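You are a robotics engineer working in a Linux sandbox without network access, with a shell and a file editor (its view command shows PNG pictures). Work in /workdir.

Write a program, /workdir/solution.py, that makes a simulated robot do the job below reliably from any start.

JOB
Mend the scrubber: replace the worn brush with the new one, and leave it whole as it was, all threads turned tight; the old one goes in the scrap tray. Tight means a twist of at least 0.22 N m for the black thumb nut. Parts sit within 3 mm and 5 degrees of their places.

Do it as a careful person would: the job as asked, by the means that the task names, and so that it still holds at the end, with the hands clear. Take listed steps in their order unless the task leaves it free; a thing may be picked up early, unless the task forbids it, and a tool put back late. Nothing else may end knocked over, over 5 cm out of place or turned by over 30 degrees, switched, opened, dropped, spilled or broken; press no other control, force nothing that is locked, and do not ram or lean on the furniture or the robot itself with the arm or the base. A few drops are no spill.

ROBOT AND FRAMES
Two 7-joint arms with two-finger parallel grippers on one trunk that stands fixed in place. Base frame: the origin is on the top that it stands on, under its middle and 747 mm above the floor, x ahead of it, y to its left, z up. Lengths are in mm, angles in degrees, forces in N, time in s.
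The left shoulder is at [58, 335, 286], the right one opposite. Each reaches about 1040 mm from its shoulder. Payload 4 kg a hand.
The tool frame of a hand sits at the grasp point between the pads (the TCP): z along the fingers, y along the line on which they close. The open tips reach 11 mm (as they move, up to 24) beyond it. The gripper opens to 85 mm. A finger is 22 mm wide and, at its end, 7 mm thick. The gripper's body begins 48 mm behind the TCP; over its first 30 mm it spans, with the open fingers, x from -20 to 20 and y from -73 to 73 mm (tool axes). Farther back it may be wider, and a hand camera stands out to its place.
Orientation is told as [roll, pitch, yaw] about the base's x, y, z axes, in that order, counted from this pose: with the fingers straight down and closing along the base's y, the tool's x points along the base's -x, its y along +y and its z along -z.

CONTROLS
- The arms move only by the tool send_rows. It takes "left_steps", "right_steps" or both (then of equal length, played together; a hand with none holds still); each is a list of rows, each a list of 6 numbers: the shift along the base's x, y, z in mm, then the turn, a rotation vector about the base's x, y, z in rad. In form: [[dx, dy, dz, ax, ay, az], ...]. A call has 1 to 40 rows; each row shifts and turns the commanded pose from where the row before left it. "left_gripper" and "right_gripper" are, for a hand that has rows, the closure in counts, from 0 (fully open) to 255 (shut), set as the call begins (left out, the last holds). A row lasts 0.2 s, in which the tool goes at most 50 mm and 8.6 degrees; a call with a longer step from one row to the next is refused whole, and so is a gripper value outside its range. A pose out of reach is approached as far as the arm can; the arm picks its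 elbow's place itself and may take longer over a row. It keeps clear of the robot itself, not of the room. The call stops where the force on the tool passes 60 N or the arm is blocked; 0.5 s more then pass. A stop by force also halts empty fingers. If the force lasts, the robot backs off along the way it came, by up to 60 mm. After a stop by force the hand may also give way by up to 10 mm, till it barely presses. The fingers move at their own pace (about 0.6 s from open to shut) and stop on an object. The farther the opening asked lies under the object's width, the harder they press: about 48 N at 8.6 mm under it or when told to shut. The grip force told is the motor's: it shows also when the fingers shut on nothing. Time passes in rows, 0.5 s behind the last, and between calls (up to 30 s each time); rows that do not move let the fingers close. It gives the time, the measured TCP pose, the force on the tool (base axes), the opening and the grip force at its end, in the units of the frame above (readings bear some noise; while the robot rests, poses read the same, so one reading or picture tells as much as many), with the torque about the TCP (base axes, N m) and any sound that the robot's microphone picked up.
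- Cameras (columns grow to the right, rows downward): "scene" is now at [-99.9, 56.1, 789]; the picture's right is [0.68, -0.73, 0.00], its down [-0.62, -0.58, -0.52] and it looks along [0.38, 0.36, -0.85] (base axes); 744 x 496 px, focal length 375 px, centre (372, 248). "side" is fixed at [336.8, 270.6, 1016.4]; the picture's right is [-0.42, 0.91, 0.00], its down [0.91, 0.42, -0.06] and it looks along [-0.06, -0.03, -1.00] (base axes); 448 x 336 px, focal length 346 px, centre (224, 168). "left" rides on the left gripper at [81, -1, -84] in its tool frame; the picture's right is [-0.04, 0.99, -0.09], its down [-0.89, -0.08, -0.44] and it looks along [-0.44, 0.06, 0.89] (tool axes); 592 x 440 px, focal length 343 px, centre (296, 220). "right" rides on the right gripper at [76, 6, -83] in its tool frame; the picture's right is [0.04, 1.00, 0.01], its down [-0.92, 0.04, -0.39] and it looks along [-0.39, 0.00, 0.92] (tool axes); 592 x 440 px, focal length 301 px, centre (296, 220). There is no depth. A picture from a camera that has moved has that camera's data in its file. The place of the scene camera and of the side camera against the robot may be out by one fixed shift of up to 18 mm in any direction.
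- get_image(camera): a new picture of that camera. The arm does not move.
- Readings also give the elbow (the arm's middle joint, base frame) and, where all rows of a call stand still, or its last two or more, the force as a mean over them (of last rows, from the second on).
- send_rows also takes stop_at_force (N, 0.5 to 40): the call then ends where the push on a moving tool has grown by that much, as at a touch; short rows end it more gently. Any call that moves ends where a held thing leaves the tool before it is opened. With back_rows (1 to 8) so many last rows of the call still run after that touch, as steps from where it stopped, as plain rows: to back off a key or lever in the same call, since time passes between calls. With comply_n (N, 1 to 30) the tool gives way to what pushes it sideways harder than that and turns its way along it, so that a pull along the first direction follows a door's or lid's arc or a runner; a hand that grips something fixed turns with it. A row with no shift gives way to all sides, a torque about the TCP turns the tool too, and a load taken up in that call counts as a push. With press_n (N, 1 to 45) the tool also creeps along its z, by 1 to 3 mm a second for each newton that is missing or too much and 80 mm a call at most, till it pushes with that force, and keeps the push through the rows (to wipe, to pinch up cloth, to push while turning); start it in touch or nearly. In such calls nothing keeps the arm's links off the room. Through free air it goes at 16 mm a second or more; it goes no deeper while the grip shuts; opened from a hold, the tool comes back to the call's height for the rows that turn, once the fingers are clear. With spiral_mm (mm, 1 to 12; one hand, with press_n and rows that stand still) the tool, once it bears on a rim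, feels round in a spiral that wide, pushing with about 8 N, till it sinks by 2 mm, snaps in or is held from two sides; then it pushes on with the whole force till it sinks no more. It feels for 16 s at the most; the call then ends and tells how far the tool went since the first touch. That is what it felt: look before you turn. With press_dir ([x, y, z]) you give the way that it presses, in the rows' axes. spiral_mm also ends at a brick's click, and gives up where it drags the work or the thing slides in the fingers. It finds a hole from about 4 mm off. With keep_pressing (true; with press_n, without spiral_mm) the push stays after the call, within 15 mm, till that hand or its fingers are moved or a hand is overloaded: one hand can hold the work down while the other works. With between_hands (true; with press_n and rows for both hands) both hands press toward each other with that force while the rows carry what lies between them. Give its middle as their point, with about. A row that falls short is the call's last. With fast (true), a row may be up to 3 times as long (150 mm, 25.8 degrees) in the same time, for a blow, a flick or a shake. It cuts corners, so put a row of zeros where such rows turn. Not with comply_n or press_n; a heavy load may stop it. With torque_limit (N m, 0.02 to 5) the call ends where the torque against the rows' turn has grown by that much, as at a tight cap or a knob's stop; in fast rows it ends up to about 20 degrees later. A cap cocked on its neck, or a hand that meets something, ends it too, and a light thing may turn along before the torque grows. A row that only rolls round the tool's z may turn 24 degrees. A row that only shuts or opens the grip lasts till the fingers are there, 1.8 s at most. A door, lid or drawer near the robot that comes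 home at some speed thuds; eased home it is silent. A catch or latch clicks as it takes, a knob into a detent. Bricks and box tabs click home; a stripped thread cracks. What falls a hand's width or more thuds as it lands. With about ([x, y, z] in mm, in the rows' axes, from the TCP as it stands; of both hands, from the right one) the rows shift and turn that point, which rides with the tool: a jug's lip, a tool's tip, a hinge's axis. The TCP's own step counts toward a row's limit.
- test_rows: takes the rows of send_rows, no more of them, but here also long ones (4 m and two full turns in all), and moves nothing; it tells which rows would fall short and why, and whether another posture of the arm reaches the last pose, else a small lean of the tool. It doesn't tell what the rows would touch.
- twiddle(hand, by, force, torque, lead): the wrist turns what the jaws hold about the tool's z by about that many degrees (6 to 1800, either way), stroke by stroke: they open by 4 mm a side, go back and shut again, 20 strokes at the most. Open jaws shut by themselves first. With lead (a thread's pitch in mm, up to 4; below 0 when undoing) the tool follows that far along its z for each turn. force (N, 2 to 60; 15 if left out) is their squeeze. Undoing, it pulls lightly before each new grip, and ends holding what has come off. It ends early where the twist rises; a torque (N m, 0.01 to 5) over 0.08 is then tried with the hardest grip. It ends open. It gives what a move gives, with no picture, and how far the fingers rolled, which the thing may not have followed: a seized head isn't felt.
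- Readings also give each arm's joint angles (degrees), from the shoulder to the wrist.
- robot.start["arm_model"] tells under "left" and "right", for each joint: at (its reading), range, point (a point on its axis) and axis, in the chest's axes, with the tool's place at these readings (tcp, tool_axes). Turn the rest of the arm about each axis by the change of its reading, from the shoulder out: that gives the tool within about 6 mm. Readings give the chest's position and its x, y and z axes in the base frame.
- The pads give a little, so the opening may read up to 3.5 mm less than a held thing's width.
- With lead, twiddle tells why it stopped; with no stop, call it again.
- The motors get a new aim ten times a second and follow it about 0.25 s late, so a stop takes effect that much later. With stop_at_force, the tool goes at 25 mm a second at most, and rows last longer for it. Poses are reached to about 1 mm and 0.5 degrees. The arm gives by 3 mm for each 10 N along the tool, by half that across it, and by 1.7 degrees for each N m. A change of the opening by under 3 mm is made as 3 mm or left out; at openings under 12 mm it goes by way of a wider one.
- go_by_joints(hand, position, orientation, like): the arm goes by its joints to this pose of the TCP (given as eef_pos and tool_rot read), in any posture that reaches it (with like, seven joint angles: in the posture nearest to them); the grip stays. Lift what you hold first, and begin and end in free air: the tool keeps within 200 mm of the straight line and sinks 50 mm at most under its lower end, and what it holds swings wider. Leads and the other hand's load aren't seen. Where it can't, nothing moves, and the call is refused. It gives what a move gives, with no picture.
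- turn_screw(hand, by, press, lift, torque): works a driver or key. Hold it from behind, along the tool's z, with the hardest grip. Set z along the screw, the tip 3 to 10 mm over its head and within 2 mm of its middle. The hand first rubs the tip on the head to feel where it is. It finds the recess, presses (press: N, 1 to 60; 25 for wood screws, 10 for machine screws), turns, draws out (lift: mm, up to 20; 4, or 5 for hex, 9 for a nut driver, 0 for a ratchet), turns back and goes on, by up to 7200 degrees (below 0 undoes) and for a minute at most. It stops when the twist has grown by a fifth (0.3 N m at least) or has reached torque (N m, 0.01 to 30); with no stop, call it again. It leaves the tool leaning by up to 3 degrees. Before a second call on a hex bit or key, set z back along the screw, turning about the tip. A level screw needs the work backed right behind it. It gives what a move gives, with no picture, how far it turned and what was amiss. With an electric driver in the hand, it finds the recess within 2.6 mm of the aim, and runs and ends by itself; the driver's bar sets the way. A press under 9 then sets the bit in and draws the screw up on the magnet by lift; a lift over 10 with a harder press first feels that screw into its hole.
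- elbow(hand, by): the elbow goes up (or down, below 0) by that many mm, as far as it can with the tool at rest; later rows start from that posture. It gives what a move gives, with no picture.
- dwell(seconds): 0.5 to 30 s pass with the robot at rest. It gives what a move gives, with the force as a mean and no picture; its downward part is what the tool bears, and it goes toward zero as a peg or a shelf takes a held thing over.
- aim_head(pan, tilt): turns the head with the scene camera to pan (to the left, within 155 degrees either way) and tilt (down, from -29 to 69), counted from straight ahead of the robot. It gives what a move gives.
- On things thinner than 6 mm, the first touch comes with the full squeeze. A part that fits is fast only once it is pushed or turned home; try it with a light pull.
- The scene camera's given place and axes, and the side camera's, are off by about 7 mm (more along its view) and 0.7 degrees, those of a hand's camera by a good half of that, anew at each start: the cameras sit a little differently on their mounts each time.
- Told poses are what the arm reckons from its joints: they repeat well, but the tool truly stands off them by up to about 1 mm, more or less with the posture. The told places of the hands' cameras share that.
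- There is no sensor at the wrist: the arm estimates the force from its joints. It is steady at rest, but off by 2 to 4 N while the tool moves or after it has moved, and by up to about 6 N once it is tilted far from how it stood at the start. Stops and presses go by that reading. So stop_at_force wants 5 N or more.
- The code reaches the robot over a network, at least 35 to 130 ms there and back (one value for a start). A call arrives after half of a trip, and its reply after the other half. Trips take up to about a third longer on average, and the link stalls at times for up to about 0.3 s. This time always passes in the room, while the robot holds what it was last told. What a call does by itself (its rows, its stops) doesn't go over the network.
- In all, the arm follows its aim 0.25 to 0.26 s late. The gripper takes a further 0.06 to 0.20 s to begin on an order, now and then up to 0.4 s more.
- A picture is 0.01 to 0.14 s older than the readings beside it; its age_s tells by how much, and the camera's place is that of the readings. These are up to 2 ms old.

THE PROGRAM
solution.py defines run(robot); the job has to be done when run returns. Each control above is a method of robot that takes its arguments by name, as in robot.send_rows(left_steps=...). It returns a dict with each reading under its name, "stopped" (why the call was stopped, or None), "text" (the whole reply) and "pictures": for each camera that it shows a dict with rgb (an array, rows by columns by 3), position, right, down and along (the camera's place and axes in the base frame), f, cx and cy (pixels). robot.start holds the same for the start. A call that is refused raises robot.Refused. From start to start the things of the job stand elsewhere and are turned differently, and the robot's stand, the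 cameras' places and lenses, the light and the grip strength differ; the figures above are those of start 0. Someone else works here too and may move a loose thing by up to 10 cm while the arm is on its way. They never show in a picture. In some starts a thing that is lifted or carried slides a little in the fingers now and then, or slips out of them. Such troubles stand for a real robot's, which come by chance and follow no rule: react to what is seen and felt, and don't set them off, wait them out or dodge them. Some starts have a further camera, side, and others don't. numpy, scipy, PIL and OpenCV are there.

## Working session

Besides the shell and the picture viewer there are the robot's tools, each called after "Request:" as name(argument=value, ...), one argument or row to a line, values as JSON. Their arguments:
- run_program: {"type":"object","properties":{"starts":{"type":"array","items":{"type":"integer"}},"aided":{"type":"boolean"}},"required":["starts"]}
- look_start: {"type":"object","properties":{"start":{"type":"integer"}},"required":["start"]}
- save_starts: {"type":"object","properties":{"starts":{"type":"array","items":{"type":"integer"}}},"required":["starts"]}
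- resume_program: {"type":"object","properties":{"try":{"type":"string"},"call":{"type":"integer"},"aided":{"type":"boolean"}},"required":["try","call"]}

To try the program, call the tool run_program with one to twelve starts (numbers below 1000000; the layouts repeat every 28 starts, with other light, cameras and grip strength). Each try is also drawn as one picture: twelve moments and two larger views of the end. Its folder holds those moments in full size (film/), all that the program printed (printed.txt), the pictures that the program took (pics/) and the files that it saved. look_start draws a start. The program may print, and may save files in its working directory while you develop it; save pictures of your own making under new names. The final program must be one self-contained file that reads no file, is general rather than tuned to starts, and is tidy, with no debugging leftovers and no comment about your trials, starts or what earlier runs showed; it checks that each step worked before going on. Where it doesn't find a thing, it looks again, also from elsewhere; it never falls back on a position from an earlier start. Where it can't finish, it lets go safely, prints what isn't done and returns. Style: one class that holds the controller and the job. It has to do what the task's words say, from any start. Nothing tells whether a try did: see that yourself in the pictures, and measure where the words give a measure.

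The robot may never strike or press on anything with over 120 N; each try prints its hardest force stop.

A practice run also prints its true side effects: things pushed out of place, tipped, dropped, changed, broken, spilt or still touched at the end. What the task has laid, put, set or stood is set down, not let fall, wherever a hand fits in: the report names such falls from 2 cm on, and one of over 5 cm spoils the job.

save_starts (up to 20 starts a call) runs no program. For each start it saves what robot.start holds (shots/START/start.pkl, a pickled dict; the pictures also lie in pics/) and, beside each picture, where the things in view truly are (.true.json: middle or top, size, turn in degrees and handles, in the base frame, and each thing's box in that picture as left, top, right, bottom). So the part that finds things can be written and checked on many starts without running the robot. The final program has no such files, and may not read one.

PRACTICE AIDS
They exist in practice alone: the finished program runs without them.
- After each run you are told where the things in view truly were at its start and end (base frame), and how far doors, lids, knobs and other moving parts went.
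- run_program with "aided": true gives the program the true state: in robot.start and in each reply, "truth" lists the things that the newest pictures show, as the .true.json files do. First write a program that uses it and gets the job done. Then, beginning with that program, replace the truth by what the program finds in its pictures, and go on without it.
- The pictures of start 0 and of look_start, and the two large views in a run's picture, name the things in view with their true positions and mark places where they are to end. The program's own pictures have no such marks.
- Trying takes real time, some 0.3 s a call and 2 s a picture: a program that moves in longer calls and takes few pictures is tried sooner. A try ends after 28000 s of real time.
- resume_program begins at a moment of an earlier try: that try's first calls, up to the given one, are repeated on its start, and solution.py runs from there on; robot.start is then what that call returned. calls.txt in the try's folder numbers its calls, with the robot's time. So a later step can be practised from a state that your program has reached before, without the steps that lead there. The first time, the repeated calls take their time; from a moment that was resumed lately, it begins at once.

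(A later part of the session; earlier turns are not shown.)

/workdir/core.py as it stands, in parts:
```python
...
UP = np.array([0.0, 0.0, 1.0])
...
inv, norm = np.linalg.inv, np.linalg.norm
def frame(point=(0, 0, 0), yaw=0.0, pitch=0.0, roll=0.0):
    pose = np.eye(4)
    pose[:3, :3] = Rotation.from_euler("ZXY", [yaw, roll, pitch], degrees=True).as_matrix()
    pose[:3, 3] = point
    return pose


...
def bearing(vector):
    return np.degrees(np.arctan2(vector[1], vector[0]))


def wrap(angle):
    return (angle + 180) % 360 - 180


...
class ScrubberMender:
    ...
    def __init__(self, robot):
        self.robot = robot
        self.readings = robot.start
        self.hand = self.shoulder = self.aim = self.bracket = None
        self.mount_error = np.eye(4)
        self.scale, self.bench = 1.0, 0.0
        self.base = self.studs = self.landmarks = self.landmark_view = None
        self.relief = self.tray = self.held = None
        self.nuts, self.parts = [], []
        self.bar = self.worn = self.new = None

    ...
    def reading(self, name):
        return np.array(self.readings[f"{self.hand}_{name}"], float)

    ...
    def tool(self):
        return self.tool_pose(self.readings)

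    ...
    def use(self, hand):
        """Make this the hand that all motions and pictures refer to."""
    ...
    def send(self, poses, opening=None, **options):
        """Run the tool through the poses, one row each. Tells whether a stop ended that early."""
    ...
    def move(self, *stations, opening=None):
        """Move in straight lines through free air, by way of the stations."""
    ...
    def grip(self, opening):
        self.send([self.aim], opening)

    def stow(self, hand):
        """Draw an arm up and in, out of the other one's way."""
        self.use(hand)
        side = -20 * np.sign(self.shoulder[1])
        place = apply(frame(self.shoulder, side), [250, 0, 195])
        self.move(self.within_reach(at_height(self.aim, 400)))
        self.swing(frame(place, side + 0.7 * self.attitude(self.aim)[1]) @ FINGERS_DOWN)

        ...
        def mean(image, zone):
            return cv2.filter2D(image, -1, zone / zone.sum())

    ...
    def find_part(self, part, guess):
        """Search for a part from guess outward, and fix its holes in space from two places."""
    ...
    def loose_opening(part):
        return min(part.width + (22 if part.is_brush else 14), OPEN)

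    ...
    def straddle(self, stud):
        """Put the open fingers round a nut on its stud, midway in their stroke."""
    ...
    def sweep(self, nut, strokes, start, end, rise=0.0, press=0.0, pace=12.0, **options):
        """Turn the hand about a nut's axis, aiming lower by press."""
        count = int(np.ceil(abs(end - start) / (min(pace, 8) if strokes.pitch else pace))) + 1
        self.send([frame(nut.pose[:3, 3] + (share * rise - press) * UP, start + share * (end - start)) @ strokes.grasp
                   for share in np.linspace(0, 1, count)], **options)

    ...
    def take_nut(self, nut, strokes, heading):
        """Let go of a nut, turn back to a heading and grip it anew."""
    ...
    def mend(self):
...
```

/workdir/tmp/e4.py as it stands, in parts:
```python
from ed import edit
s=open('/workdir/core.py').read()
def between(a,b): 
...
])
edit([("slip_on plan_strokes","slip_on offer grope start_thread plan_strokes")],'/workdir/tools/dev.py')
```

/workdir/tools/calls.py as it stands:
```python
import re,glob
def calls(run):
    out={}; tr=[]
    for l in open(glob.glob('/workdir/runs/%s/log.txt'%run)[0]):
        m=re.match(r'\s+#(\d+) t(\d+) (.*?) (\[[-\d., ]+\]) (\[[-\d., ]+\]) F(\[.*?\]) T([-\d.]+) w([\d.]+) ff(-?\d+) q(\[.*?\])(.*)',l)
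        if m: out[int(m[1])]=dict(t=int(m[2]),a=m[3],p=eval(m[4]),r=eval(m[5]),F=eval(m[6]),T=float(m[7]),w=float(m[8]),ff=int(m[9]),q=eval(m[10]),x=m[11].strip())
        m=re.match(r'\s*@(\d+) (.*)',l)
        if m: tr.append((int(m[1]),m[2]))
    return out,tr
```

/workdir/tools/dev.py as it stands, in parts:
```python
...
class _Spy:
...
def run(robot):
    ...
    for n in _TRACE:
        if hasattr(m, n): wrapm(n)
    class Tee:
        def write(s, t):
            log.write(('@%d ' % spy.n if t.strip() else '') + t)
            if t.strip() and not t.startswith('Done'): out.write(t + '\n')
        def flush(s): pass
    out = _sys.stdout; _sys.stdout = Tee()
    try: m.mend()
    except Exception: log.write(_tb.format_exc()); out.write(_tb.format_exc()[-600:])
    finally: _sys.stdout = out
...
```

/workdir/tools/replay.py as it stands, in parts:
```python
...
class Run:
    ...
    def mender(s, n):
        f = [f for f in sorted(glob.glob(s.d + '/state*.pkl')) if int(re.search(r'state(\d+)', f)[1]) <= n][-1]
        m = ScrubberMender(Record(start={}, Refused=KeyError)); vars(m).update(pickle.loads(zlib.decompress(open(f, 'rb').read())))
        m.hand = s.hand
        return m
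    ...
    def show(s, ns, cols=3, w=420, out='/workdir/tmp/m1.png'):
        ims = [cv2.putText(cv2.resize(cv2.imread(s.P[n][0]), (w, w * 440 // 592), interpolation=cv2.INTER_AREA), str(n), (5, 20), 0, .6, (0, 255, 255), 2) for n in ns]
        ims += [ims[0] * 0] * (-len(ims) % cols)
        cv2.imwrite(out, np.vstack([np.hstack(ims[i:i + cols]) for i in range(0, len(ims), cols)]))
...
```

View /workdir/runs/011_start56/film.png

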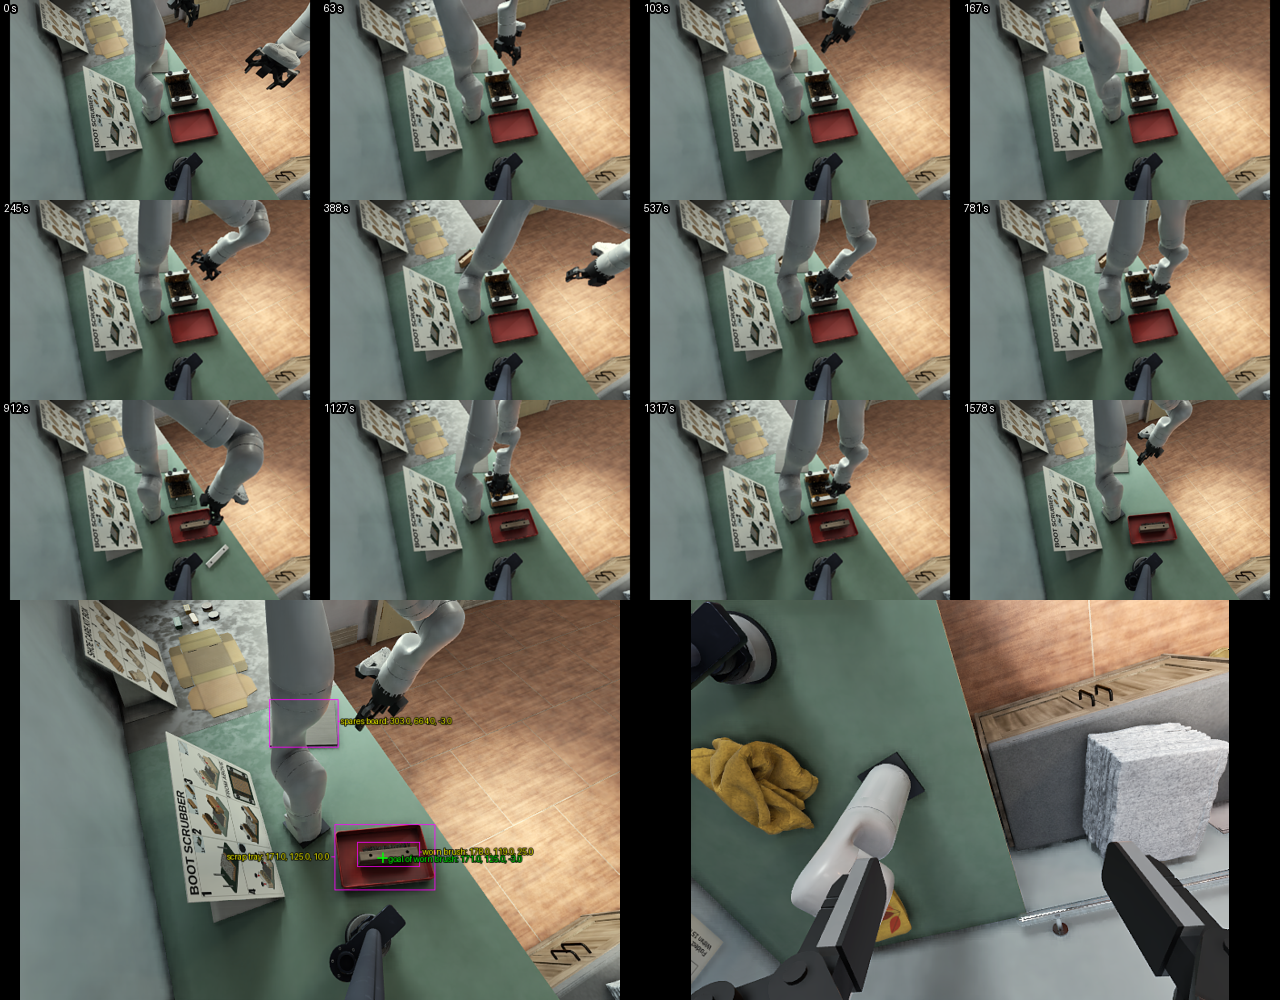

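```bash
cd /workdir
cat > tools/exp.py <<'E'
"""usage: exp.py RUN CALL expfile -> solution.py = core + saved state + experiment(m)"""
import sys,base64; sys.path.insert(0,'/workdir/tools')
from replay import *
m=Run(sys.argv[1]).mender(int(sys.argv[2]))
st={k:v for k,v in vars(m).items() if k not in('robot','readings')}
b=base64.b85encode(zlib.compress(pickle.dumps(st))).decode()
dev=open('/workdir/tools/dev.py').read().replace('try: m.mend()','try:\n        import base64; vars(m).update(_pk.loads(_zl.decompress(base64.b85decode(_STATE)))); experiment(m)')
open('/workdir/solution.py','w').write(open('/workdir/core.py').read()+dev+'\n_STATE=%r\n'%b+open(sys.argv[3]).read())
E
cat > tmp/x1.py <<'E'
def experiment(m):
    m.stow('right'); m.use('left'); R=m.robot
    k=3 if m.nuts[3].pose[0,3]<m.nuts[2].pose[0,3] else 2
    nut=m.nuts[k]; S=m.straddle(k); h0=np.mean(S.ends)+40
    def truth():
        T=R.get_image(camera='scene').get('truth',[])+R.get_image(camera='left').get('truth',[])
        b=[t for t in T if t['name']=='scrubber base'][0]
        n=min([t for t in T if t['name']=='black thumb nut'],key=lambda t:norm(np.array(t['centre'][:2])-nut.pose[:2,3]))
        return 'base %s %s nut %s'%(b['centre'][:2],b['yaw'],n['yaw'])
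    def T(): return m.reading('ft_torque')[2]
    def go(h,press=0,n=3,**o): return m.send([frame(nut.pose[:3,3]-press*UP,h)@S.grasp]*n,**o)
    print(truth())
    m.take_nut(nut,S,h0); o=[]
    for i in range(3): m.readings=R.dwell(seconds=1); o.append(T())
    print('rest',np.array(o)); o=[]
    for i in range(1,11): go(h0-3*i); o.append(T())
    print('A',np.array(o),truth())
    m.take_nut(nut,S,h0); go(h0,6); o=[]
    for i in range(1,11): go(h0-3*i,6); o.append([T(),m.reading('contact_force')[2],m.tool[2,3]])
    print('B',np.array(o).T,truth())
    m.take_nut(nut,S,h0-80); go(h0-80,6); o=[]
    for i in range(1,11): go(h0-80+3*i,6); o.append([T(),m.reading('contact_force')[2],m.tool[2,3]])
    print('undo',np.array(o).T,truth())
    m.grip(m.loose_opening(nut))
    for pace in (9,4):
        for lim in (.1,.15,.2,.3):
            o=[]
            for j in range(2):
                m.move(frame(nut.pose[:3,3],h0)@S.grasp)
                m.sweep(nut,S,h0,h0-90,pace=pace,torque_limit=lim); o.append(round(wrap(h0-bearing(m.tool[:3,0]))))
            print('air',pace,lim,o)
E
python3 tools/exp.py 011_start56 315 tmp/x1.py && python3 -c "import solution"
```

```text
(no output)
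```

Request:
run_program(
  starts=[56],
  aided=true,
)

```text
start 56: the program ran to its end; ended at 189 s after 94 calls; force stops 0; side effects: the hand isn't clear of scrub bar right; picture: runs/012_start56/film.png
truly, at the start (base frame, mm): scrubber base middle [289.0, 346.0, 36.0], turned 62.0 degrees; new brush middle [275.0, 683.0, 28.0], turned 101.0 degrees; clamp bar middle [247.0, 266.0, 63.0], turned 62.0 degrees; side brush middle [326.0, 415.0, 31.0], turned -118.0 degrees; clamp bar middle [332.0, 426.0, 63.0], turned -118.0 degrees; black thumb nut middle [290.0, 243.0, 78.0], turned -59.0 degrees; black thumb nut middle [203.0, 289.0, 77.0], turned 107.0 degrees; black thumb nut middle [376.0, 403.0, 76.0], turned 62.0 degrees; black thumb nut middle [289.0, 449.0, 76.0], turned 62.0 degrees; worn brush middle [250.0, 272.0, 31.0], turned 62.0 degrees; scrub scrap top [184.0, 132.0, -3.0], turned 62.0 degrees; scrap tray middle [184.0, 132.0, 10.0], turned 62.0 degrees; spares board middle [303.0, 664.0, -3.0], turned 53.0 degrees
truly, at the end (base frame, mm): scrubber base middle [289.0, 346.0, 36.0], turned 62.0 degrees; new brush middle [275.0, 683.0, 28.0], turned 101.0 degrees; clamp bar middle [246.0, 266.0, 63.0], turned 62.0 degrees; side brush middle [326.0, 416.0, 31.0], turned -118.0 degrees; clamp bar middle [332.0, 426.0, 63.0], turned -118.0 degrees; black thumb nut middle [290.0, 243.0, 78.0], turned -59.0 degrees; black thumb nut middle [203.0, 289.0, 77.0], turned 107.0 degrees; black thumb nut middle [375.0, 403.0, 76.0], turned 62.0 degrees; black thumb nut middle [289.0, 450.0, 76.0], turned 58.0 degrees; worn brush middle [249.0, 272.0, 31.0], turned 62.0 degrees; scrub scrap top [184.0, 132.0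, -3.0], turned 62.0 degrees; spares board middle [303.0, 664.0, -3.0], turned 53.0 degrees; scrap tray middle [184.0, 132.0, 10.0], turned 62.0 degrees; boot scrubber leaflet middle [-125.0, 433.0, 124.0], turned 71.0 degrees
base [289.0, 346.0] 62.0 nut 62.0
rest
[-0.15 -0.1  -0.08]
A
[-0.03  0.07 -0.04 -0.05  0.4   0.19  0.18  0.27  0.22  0.4 ]
base [290.0, 346.0] 62.0 nut 39.0
B
[[ 0.18  0.25  0.21  0.21  0.44  0.48  0.39  0.56  0.44  0.18]
 [15.1  11.4  10.4  12.9  11.5  10.5  11.1   9.7  10.3  10.  ]
 [97.1  96.7  96.5  96.2  95.9  95.8  95.6  95.5  95.2  95.  ]]
base [289.0, 346.0] 62.0 nut 34.0
undo
[[-0.43 -0.43 -0.36 -0.37 -0.29 -0.5  -0.35 -0.1  -0.11 -0.17]
 [15.6  17.   15.   15.8  16.8  17.   14.6  13.4  13.8  13.8 ]
 [97.5  97.3  97.2  97.1  97.1  97.   96.9  96.9  96.8  96.7 ]]
base [289.0, 346.0] 62.0 nut 58.0
air
9
0.1
[90, 35]
air
9
0.15
[90, 90]
air
9
0.2
[90, 90]
air
9
0.3
[90, 90]
air
4
0.1
[90, 90]
air
4
0.15
[90, 90]
air
4
0.2
[90, 81]
air
4
0.3
[90, 90]
```

```bash
cd /workdir && python3 - <<'E'
import sys; sys.path.insert(0,'/workdir/tools')
from replay import *
from calls import calls
ims=[]
for run in ('011_start56','011_start61','011_start42'):
    r=Run(run); C,tr=calls(run)
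    n0=[n for n,t in tr if t.startswith('see_tray') and 'True' in t][0]
    ns=[n for n in r.P if n>n0][:3]; print(run,ns,[t[:90] for n,t in tr if t.startswith(('measure','calib'))][:2])
    r.show(ns,3,420); ims.append(cv2.imread('tmp/m1.png'))
cv2.imwrite('tmp/m1.png',np.vstack(ims))
E
```

```text
011_start56 [78, 83, 88] ['calibrate[..] ->  mount<-1.3 1.4 4.4 y0.2 t0.3>', 'measure_scrubber[] ->  base<289.1 346.1 -7.1 y-28.1 t0.0> s0.9463']
011_start61 [72, 76, 82] ['calibrate[..] ->  mount<-3.0 -0.1 9.3 y0.0 t0.1>', 'measure_scrubber[] ->  base<519.6 -497.3 -5.3 y-132.5 t0.0> s1.0615']
011_start42 [70, 75, 80] ['calibrate[..] ->  mount<-1.1 -0.9 9.7 y-0.2 t0.0>', 'measure_scrubber[] ->  base<567.4 -543.3 -1.1 y-121.4 t0.0> s0.9534']
```

View /workdir/tmp/m1.png

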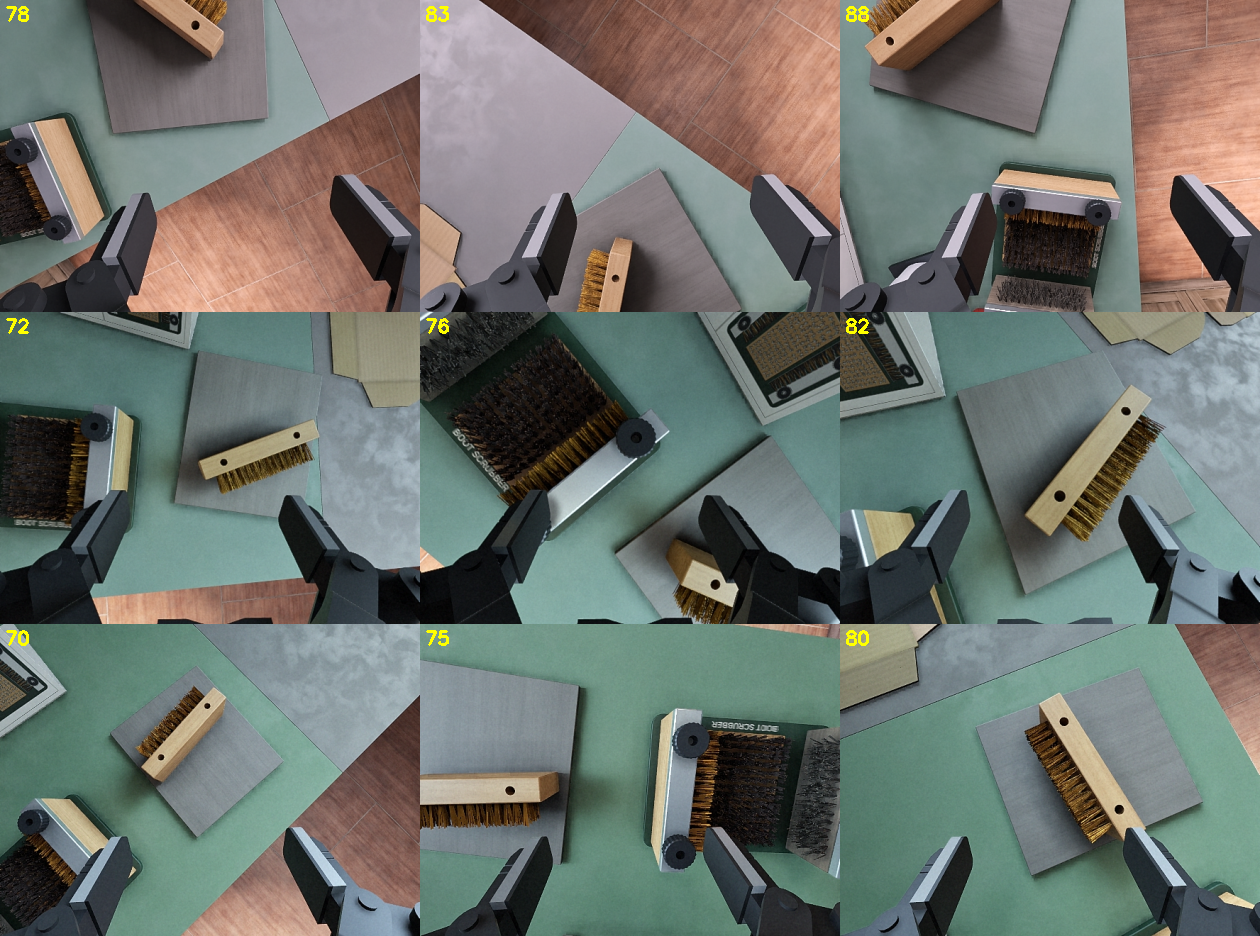

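```bash
cd /workdir && wc -l core.py && sed -n 1,420p core.py
```

```text
1193 core.py
"""Mend a boot scrubber: swap its worn side brush for the new one.

Lengths are in mm and angles in degrees; poses are 4x4 matrices in the base frame.
A part's frame lies in its top face, midway between its holes, with x along it and y toward its
bristles. The scrubber's frame lies on the bench under its middle, with y away from the worn side.
"""
from itertools import combinations, islice, product
from types import SimpleNamespace as Record

import cv2
import numpy as np
from scipy.optimize import least_squares
from scipy.spatial.transform import Rotation

# The scrubber's proportions; its true scale is measured.
STUD_SPAN, BAR_SPAN, STUD_TOP, STUD_TIP = 104.0, 192.0, 90.0, 3.0
BRUSH_TOP, BAR_TOP, NUT_TOP = 69.0, 79.0, 97.0
PLATE_HALF = np.array([90.0, 120.0])
HOLE_RADIUS, LEAD = 4.3, 1.25
BOARD_TOP, TRAY_FLOOR, TRAY_RIM = 8.0, 4.0, 32.0
LOW_THING, TALL_THING = 45.0, 265.0

# The arm.
UPPER_ARM, FOREARM, HAND = 420.8, 314.3, 309.5
NEAREST, FARTHEST = 256.0, 720.0
OPEN, SHUT = 85.0, 0.0
TOUCH = 6.0
TWIST = 0.5  # the job's 0.22 N m, plus room for the error of the torque reading
SLIPPERY_TWIST = 0.33  # for pads that slip short of that

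MAP_STEP, MAP_HALF = 5.0, 520.0
UP = np.array([0.0, 0.0, 1.0])
FINGERS_DOWN = np.diag([1.0, -1.0, -1.0, 1.0])
inv, norm = np.linalg.inv, np.linalg.norm


def frame(point=(0, 0, 0), yaw=0.0, pitch=0.0, roll=0.0):
    pose = np.eye(4)
    pose[:3, :3] = Rotation.from_euler("ZXY", [yaw, roll, pitch], degrees=True).as_matrix()
    pose[:3, 3] = point
    return pose


def apply(pose, points):
    return np.asarray(points, float) @ pose[:3, :3].T + pose[:3, 3]


def shifted(pose, shift):
    pose = pose.copy()
    pose[:3, 3] += shift
    return pose


def at_height(pose, z):
    return shifted(pose, (z - pose[2, 3]) * UP)


def bearing(vector):
    return np.degrees(np.arctan2(vector[1], vector[0]))


def wrap(angle):
    return (angle + 180) % 360 - 180


def unit(vector):
    return vector / max(norm(vector), 1e-9)


def grid(xs, ys, z=0.0):
    """Points of a level grid, with rows along y and columns along x."""
    return np.stack(np.broadcast_arrays(np.asarray(xs)[None], np.asarray(ys)[:, None], z), -1)


class ScrubberMender:
    """Controller, perception and job. A step that goes wrong raises RuntimeError."""

    def __init__(self, robot):
        self.robot = robot
        self.readings = robot.start
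        self.hand = self.shoulder = self.aim = self.bracket = None
        self.mount_error = np.eye(4)
        self.scale, self.bench = 1.0, 0.0
        self.base = self.studs = self.landmarks = self.landmark_view = None
        self.relief = self.tray = self.held = None
        self.nuts, self.parts = [], []
        self.bar = self.worn = self.new = None

    # ---------------------------------------------------------------- readings

    def reading(self, name):
        return np.array(self.readings[f"{self.hand}_{name}"], float)

    def tool_pose(self, readings):
        pose = frame(readings[f"{self.hand}_eef_pos"])
        turn = Rotation.from_euler("xyz", readings[f"{self.hand}_tool_rot"], degrees=True)
        pose[:3, :3] = turn.as_matrix() @ np.diag([-1.0, 1.0, -1.0])
        return pose

    @property
    def tool(self):
        return self.tool_pose(self.readings)

    @property
    def opening(self):
        return float(self.reading("gripper_width"))

    def use(self, hand):
        """Make this the hand that all motions and pictures refer to."""
        start = self.robot.start
        joints = start["arm_model"][hand]["point"]
        self.hand = hand
        self.shoulder = np.add(start["chest position"], [*joints[0][:2], joints[1][2]])
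        self.bracket = inv(self.tool_pose(start)) @ self.picture(start["pictures"][hand]).eye
        self.aim = self.tool

    # ---------------------------------------------------------------- reach

    def wrist(self, pose):
        """The wrist's place, seen from the shoulder."""
        return pose[:3, 3] - HAND * pose[:3, 2] - self.shoulder

    def attitude(self, pose):
        """The tool's lean (a rotation vector), and its heading from straight away from the shoulder."""
        axis = pose[:3, 2]
        lean = unit(np.array([axis[1], -axis[0], 0])) * np.arccos(np.clip(-axis[2], -1, 1))
        heading = bearing(Rotation.from_rotvec(-lean).apply(pose[:3, 0]))
        return lean, wrap(heading - bearing(self.wrist(pose)))

    def posture(self, pose):
        """The joint angles that reach a pose with the elbow on top."""
        wrist = self.wrist(pose)
        span = np.clip(norm(wrist), NEAREST, FARTHEST)
        slope = np.degrees(np.arccos(unit(wrist)[2]))
        upper, lower = (np.degrees(np.arccos((span**2 + a**2 - b**2) / (2 * span * a)))
                        for a, b in ((UPPER_ARM, FOREARM), (FOREARM, UPPER_ARM)))
        hand = inv(frame(yaw=bearing(wrist), pitch=slope + lower)) @ pose @ frame(yaw=180)
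        twist, bend, roll = Rotation.from_matrix(hand[:3, :3]).as_euler("ZYZ", degrees=True)
        mirror = -np.sign(self.robot.start["arm_model"][self.hand]["axis"][0][2])
        return np.array([-mirror * bearing(wrist), slope - upper, 0, upper + lower, mirror * twist, bend, mirror * roll])

    def strain(self, pose):
        """How near a pose brings the joints to their ends: 0 at ease, infinite out of reach."""
        wrist = self.wrist(pose)
        span = norm(wrist)
        if not NEAREST <= span <= FARTHEST or norm(wrist[:2]) < 170:
            return np.inf
        twist, bend, roll = self.posture(pose)[4:]
        roll = max(abs(roll), abs(self.attitude(pose)[1]))
        if abs(twist) > 70 or not 18 < bend < 108 or roll > 160:
            return np.inf
        return (roll / 150) ** 4 + max(0, 1 - min(span - NEAREST, FARTHEST - span) / 25)

    def within_reach(self, pose):
        """The pose, moved level toward or away from the shoulder as far as the arm needs."""
        wrist = self.wrist(pose)
        radius = norm(wrist[:2])
        ends = np.sqrt(np.maximum(np.square([NEAREST, FARTHEST]) - wrist[2] ** 2, 170**2)) + [0.1, -0.1]
        return shifted(pose, wrist * [1, 1, 0] * (np.clip(radius, *ends) / radius - 1))

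    @staticmethod
    def tip_reach(opening):
        """How far the finger tips stand beyond the TCP; they swing on 57 mm links."""
        return np.sqrt(57.15**2 - (opening / 2 - 5.9) ** 2) - 32.85

    def hand_outline(self, opening):
        """Outermost points of fingers, body and camera, in the tool's frame."""
        half, (x, y, z) = opening / 2, self.bracket[:3, 3]
        levels = [(11, half + 8, self.tip_reach(opening)), (14, half + 22, -10), (20, half + 31, -45),
                  (35, 35, -110), (35, 35, -180), (35, 35, -250)]
        body = [(i * dx, j * dy, dz) for dx, dy, dz in levels for i in (-1, 1) for j in (-1, 1)]
        return np.array(body + list(product((x - 10, x + 22), (y - 40, y, y + 40), [z + 15])))

    # ---------------------------------------------------------------- motion

    def send(self, poses, opening=None, **options):
        """Run the tool through the poses, one row each. Tells whether a stop ended that early."""
        if opening is not None:
            options[f"{self.hand}_gripper"] = int(np.clip(round((OPEN - opening) * 3), 0, 255))
        for first in range(0, len(poses), 40):
            chain = [self.aim] + poses[first:first + 40]
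            shifts = np.diff(np.round([pose[:3, 3] for pose in chain], 1), axis=0)  # rows count in 0.1 mm
            turns = Rotation.from_matrix([b[:3, :3] @ a[:3, :3].T for a, b in zip(chain, chain[1:])]).as_rotvec()
            options[f"{self.hand}_steps"] = np.hstack([shifts, turns]).tolist()
            self.readings = self.robot.send_rows(**options)
            stopped, short = self.readings["stopped"], "out of reach" in self.readings["text"]
            self.aim = self.tool if stopped or short else chain[-1]
            self.check_grip()
            if stopped and options.keys() & {"stop_at_force", "torque_limit", "spiral_mm"}:
                return True
            if stopped or norm((self.tool - chain[-1])[:3, 3]) > 12:
                raise RuntimeError(f"the arm did not get there ({stopped or 'out of reach'})")
        return False

    def glide(self, start, goal, pace):
        """Poses from start to goal, turning the way round that the wrist's roll allows."""
        (lean0, heading0), (lean1, heading1) = self.attitude(start), self.attitude(goal)
        side0, side1 = bearing(self.wrist(start)), bearing(self.wrist(goal))
        turn, shift = wrap(side1 - side0) + heading1 - heading0, goal[:3, 3] - start[:3, 3]
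        count = 1 + int(max(norm(shift) / pace, (abs(turn) + np.degrees(norm(lean1 - lean0))) / 8))
        poses = []
        for share in np.arange(1, count + 1) / count:
            pose = frame(start[:3, 3] + share * shift, side0 + heading0 + share * turn) @ FINGERS_DOWN
            pose[:3, :3] = Rotation.from_rotvec(lean0 + share * (lean1 - lean0)).as_matrix() @ pose[:3, :3]
            poses.append(pose)
        return poses

    def move(self, *stations, opening=None):
        """Move in straight lines through free air, by way of the stations."""
        poses = [self.aim]
        for goal in stations:
            for pose in self.glide(poses[-1], goal, 25 if self.held else 35):
                poses += self.glide(poses[-1], self.within_reach(pose), 40)
        self.send(poses[1:] + self.glide(poses[-1], stations[-1], 25), opening)
        self.trim_aim()

    def swing(self, goal):
        """Cross free air by the joints, in hops short enough to run straight, bringing the elbow on top."""
        joints = self.reading("joint angles")
        astray = wrap(joints - self.posture(self.aim))
        poses = self.glide(self.aim, goal, 1e-3 + norm((goal - self.aim)[:3, 3]) / 30)
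        for pose, rest in zip(map(self.within_reach, poses), np.linspace(1, 0, len(poses) + 1)[1:]):
            like = self.posture(pose) + rest * astray
            if rest and abs(like - joints)[:6].max() < 25:
                continue
            turn = Rotation.from_matrix(pose[:3, :3] * [-1, 1, -1]).as_euler("xyz", degrees=True)
            try:
                self.readings = self.robot.go_by_joints(hand=self.hand, position=pose[:3, 3].tolist(),
                                                        orientation=turn.tolist(), like=like.tolist())
                self.aim = self.tool
            except self.robot.Refused:
                self.move(pose)
            self.check_grip()
            if self.readings["stopped"]:
                raise RuntimeError(f"the arm did not get there ({self.readings['stopped']})")
            joints = like

    def trim_aim(self):
        """Learn from where the free tool stands how its aim is off."""
        gain = 1.0 if norm((self.tool - self.aim)[:3, 3]) > 2 else 0.3
        miss = inv(self.aim) @ self.tool
        share = frame(gain * miss[:3, 3])
        share[:3, :3] = (Rotation.from_matrix(miss[:3, :3]) ** gain).as_matrix()
        self.aim = self.aim @ share

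    def travel(self, goal, opening=None):
        """Go to a pose by way of a height at which hand and load clear the scrubber."""
        def clear(pose):
            points = self.hand_outline(self.opening)
            if self.held:
                points = np.vstack([points, apply(inv(self.held.grasp), self.held.corners)])
            lack = self.bench + NUT_TOP * self.scale + 25 - apply(pose, points)[:, 2].min()
            return self.within_reach(shifted(pose, max(lack, 0) * UP))

        def apart(a, b):
            return abs(apply(a, 100 * np.eye(3)) - apply(b, 100 * np.eye(3))).max() > 3

        start, end = clear(self.aim), clear(goal)
        if self.tall_between(start[:3, 3], end[:3, 3]):
            z = max(start[2, 3], end[2, 3])
            start, end = (self.within_reach(at_height(pose, z)) for pose in (start, end))
        if apart(self.aim, goal):
            if apart(self.aim, start):
                self.move(start)
            self.swing(end)
        if apart(self.aim, goal) or opening is not None and abs(opening - self.opening) > 3:
            self.move(goal, opening=opening)

    def settle(self, goal):
        """Reach a pose as exactly as the joints' friction lets the arm."""
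        for _ in range(4):
            miss = apply(self.tool, [[50, 0, 25], [-50, 0, 25]]) - apply(goal, [[50, 0, 25], [-50, 0, 25]])
            if norm(miss[:, :2], axis=1).max() < 0.6 and abs(miss[:, 2]).max() < 1.2:
                return
            self.move(goal)

    def feel(self, shift, pace=2.0, force=TOUCH):
        """Shift the tool till it touches something. Tells whether it did."""
        goal = shifted(self.aim, shift)
        for _ in range(6):
            before = self.tool[:3, 3]
            if not self.send(self.glide(self.aim, goal, pace), stop_at_force=force):
                return False
            rest = (goal - self.tool)[:3, 3] @ unit(shift)
            self.aim = shifted(goal, -rest * unit(shift))
            if norm(self.tool[:3, 3] - before) < 1.0:
                break
        return True

    def grip(self, opening):
        self.send([self.aim], opening)

    def stow(self, hand):
        """Draw an arm up and in, out of the other one's way."""
        self.use(hand)
        side = -20 * np.sign(self.shoulder[1])
        place = apply(frame(self.shoulder, side), [250, 0, 195])
        self.move(self.within_reach(at_height(self.aim, 400)))
        self.swing(frame(place, side + 0.7 * self.attitude(self.aim)[1]) @ FINGERS_DOWN)

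    # ---------------------------------------------------------------- pictures

    @staticmethod
    def picture(data):
        eye = np.eye(4)
        eye[:3] = np.column_stack([data["right"], data["down"], data["along"], data["position"]])
        lens = np.array([[data["f"], 0, data["cx"] - 0.5], [0, data["f"], data["cy"] - 0.5], [0, 0, 1]])
        rgb = np.asarray(data["rgb"], np.float32)
        return Record(rgb=rgb, eye=eye, lens=lens, clear=np.ones(rgb.shape[:2], np.uint8))

    def photo(self):
        """A picture from the working hand, with the pixels that fingers and load hide marked."""
        self.readings = self.robot.dwell(seconds=0.5)
        self.check_grip()
        shot = self.picture(self.robot.get_image(camera=self.hand)["pictures"][self.hand])
        shot.eye = shot.eye @ self.mount_error
        half = self.opening / 2
        finger = np.array([*product((-17, 17), (half - 6, half + 16), (self.tip_reach(self.opening) + 5, -15)),
                           *product((-25, 25), (half - 10, half + 36), (-15, -45))])
        bodies = [finger, finger * [1, -1, 1]]
        if self.held:
            bodies.append(apply(inv(self.held.grasp), self.held.corners * 1.1))
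        for body in bodies:
            outline = self.project(shot, apply(self.tool, body)).clip(-5000, 5000).astype(np.int32)
            cv2.fillConvexPoly(shot.clear, cv2.convexHull(outline), 0)
        return shot

    @staticmethod
    def project(shot, points):
        seen = apply(inv(shot.eye), points) @ shot.lens.T
        return seen[..., :2] / np.maximum(seen[..., 2:], 1.0)

    def colours(self, shot, points):
        pixels = self.project(shot, points).astype(np.float32)
        return cv2.remap(shot.rgb, pixels, None, cv2.INTER_CUBIC, borderMode=cv2.BORDER_REPLICATE).clip(0, 255)

    def tones(self, shot, points):
        """Colours on a log scale, on which light and colour cast only add a constant."""
        return np.log(self.colours(shot, points) + 10)

    def visible(self, shot, points):
        return cv2.remap(shot.clear, self.project(shot, points).astype(np.float32), None, cv2.INTER_NEAREST) > 0

    def aimed(self, point, distance, heading, pitch=0.0, roll=0.0, aside=0.0):
        """The tool pose at which the hand's camera has the point in the open part of its picture."""
        pose = frame(yaw=bearing(point - self.shoulder) + heading, pitch=pitch, roll=roll) @ FINGERS_DOWN
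        return shifted(pose, point - apply(pose @ self.bracket, distance * unit(np.array([aside, -0.08, 1]))))

    def look_at(self, point, distance, aside=0.0):
        """Take a picture of a point from as straight above as the arm easily can."""
        now, options = self.attitude(self.aim)[1], []
        for heading, pitch in product(range(-120, 121, 15), (-15, 0, -30, -45)):
            wanted = self.aimed(point, distance, heading, pitch, aside=aside)
            pose = self.within_reach(wanted)
            cost = norm((pose - wanted)[:3, 3]) / 15 + abs(pitch + 15) / 15 + abs(heading - now) / 120
            options.append((cost + self.strain(pose) + self.clash(pose, self.opening) / 10, pose))
        cost, pose = min(options, key=lambda option: option[0])
        if not np.isfinite(cost):
            raise RuntimeError("there is no place to look from")
        self.travel(pose, None if self.held else OPEN)
        return self.photo()

    # ---------------------------------------------------------------- finding holes

    def find_holes(self, shot, plane, reach):
        """Round holes in evenly coloured faces that lie near the origin of a plane."""
        step = 0.6 if reach < 120 else 0.9
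        ticks = np.arange(-reach - 11, reach + 11, step)
        points = grid(ticks, ticks)
        flat = cv2.GaussianBlur(self.tones(shot, apply(plane, points)), (0, 0), 0.5 / step)
        radius = norm(grid(np.arange(-18, 19), np.arange(-18, 19)), axis=2) * step - HOLE_RADIUS * self.scale

        def mean(image, zone):
            return cv2.filter2D(image, -1, zone / zone.sum())

        ring, disc = (radius > 1.7) & (radius < 5.5), radius < -0.5
        face = mean(flat, ring)
        spread = (mean(flat**2, ring) - face**2).sum(2).clip(0)
        contrast = (mean(flat**2, disc) - 2 * face * mean(flat, disc) + face**2).sum(2).clip(0)
        score = np.sqrt(contrast / (spread + 0.0016))
        peaks = (score == cv2.dilate(score, np.ones((15, 15)))) & (score > 2.5) & (abs(points).max(2) < reach)
        holes = [self.fit_rim(shot, plane, point) for point in points[peaks][np.argsort(-score[peaks])[:30]]]
        size = np.array(shot.rgb.shape[1::-1])
        return [hole for hole in holes if hole.roundness > 0.72 and 0.7 < hole.size < 1.4
                and (abs(self.project(shot, hole.at) - size / 2) < size / 2 - 6).all()]

    def fit_rim(self, shot, plane, centre):
        """Fit a circle to where the face's colour ends, on rays that run in toward a hole."""
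        angles = np.linspace(0, 2 * np.pi, 48, endpoint=False)
        rays = np.column_stack([np.cos(angles), np.sin(angles), np.zeros(48)])
        model, each, radius = rays + UP, np.arange(48), HOLE_RADIUS * self.scale
        for span in (2.5, 1.5, 1.2):
            steps = np.arange(-span, span + 1.2, 0.1)
            profile = self.colours(shot, apply(plane, centre + rays[:, None] * (radius + steps)[:, None]))
            profile = (2 * profile + np.roll(profile, 1, 0) + np.roll(profile, -1, 0)) / 4
            face = profile[:, steps > span].mean(1)
            change = norm(profile - face[:, None], axis=2) + 1e-6
            depth = change.max(1)
            last = len(steps) - 1 - (change >= depth[:, None] / 2)[:, ::-1].argmax(1).clip(1)
            inner, outer = change[each, last], change[each, last + 1]
            edge = steps[last] + 0.1 * np.clip((inner - depth / 2) / np.maximum(inner - outer, 1e-6), 0, 1)
            weight = trust = np.minimum(depth / np.median(depth), 1)
            for tolerance in (1, 0.5, 0.25, 0.25):
                fit = np.linalg.lstsq(model * weight[:, None], edge * weight, rcond=None)[0]
                error = edge - model @ fit
                weight = trust / (1 + (error / tolerance) ** 2)
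            centre, radius = centre + fit * [1, 1, 0], np.clip(radius + fit[2], 2.5, 7)
        red, _, blue = np.log(np.median(face, 0) + 10)
        return Record(at=apply(plane, centre), eye=shot.eye[:3, 3], size=radius / HOLE_RADIUS / self.scale,
                      roundness=np.mean(abs(error) < 0.3), warmth=red - blue)

    def hole_near(self, shot, plane, reach):
        holes = self.find_holes(shot, plane, reach)
        return min(holes, key=lambda hole: norm(hole.at - plane[:3, 3]), default=None)

    @staticmethod
    def off_ray(hole, point):
        return norm(np.cross(point - hole.eye, unit(hole.at - hole.eye)))

    @staticmethod
```

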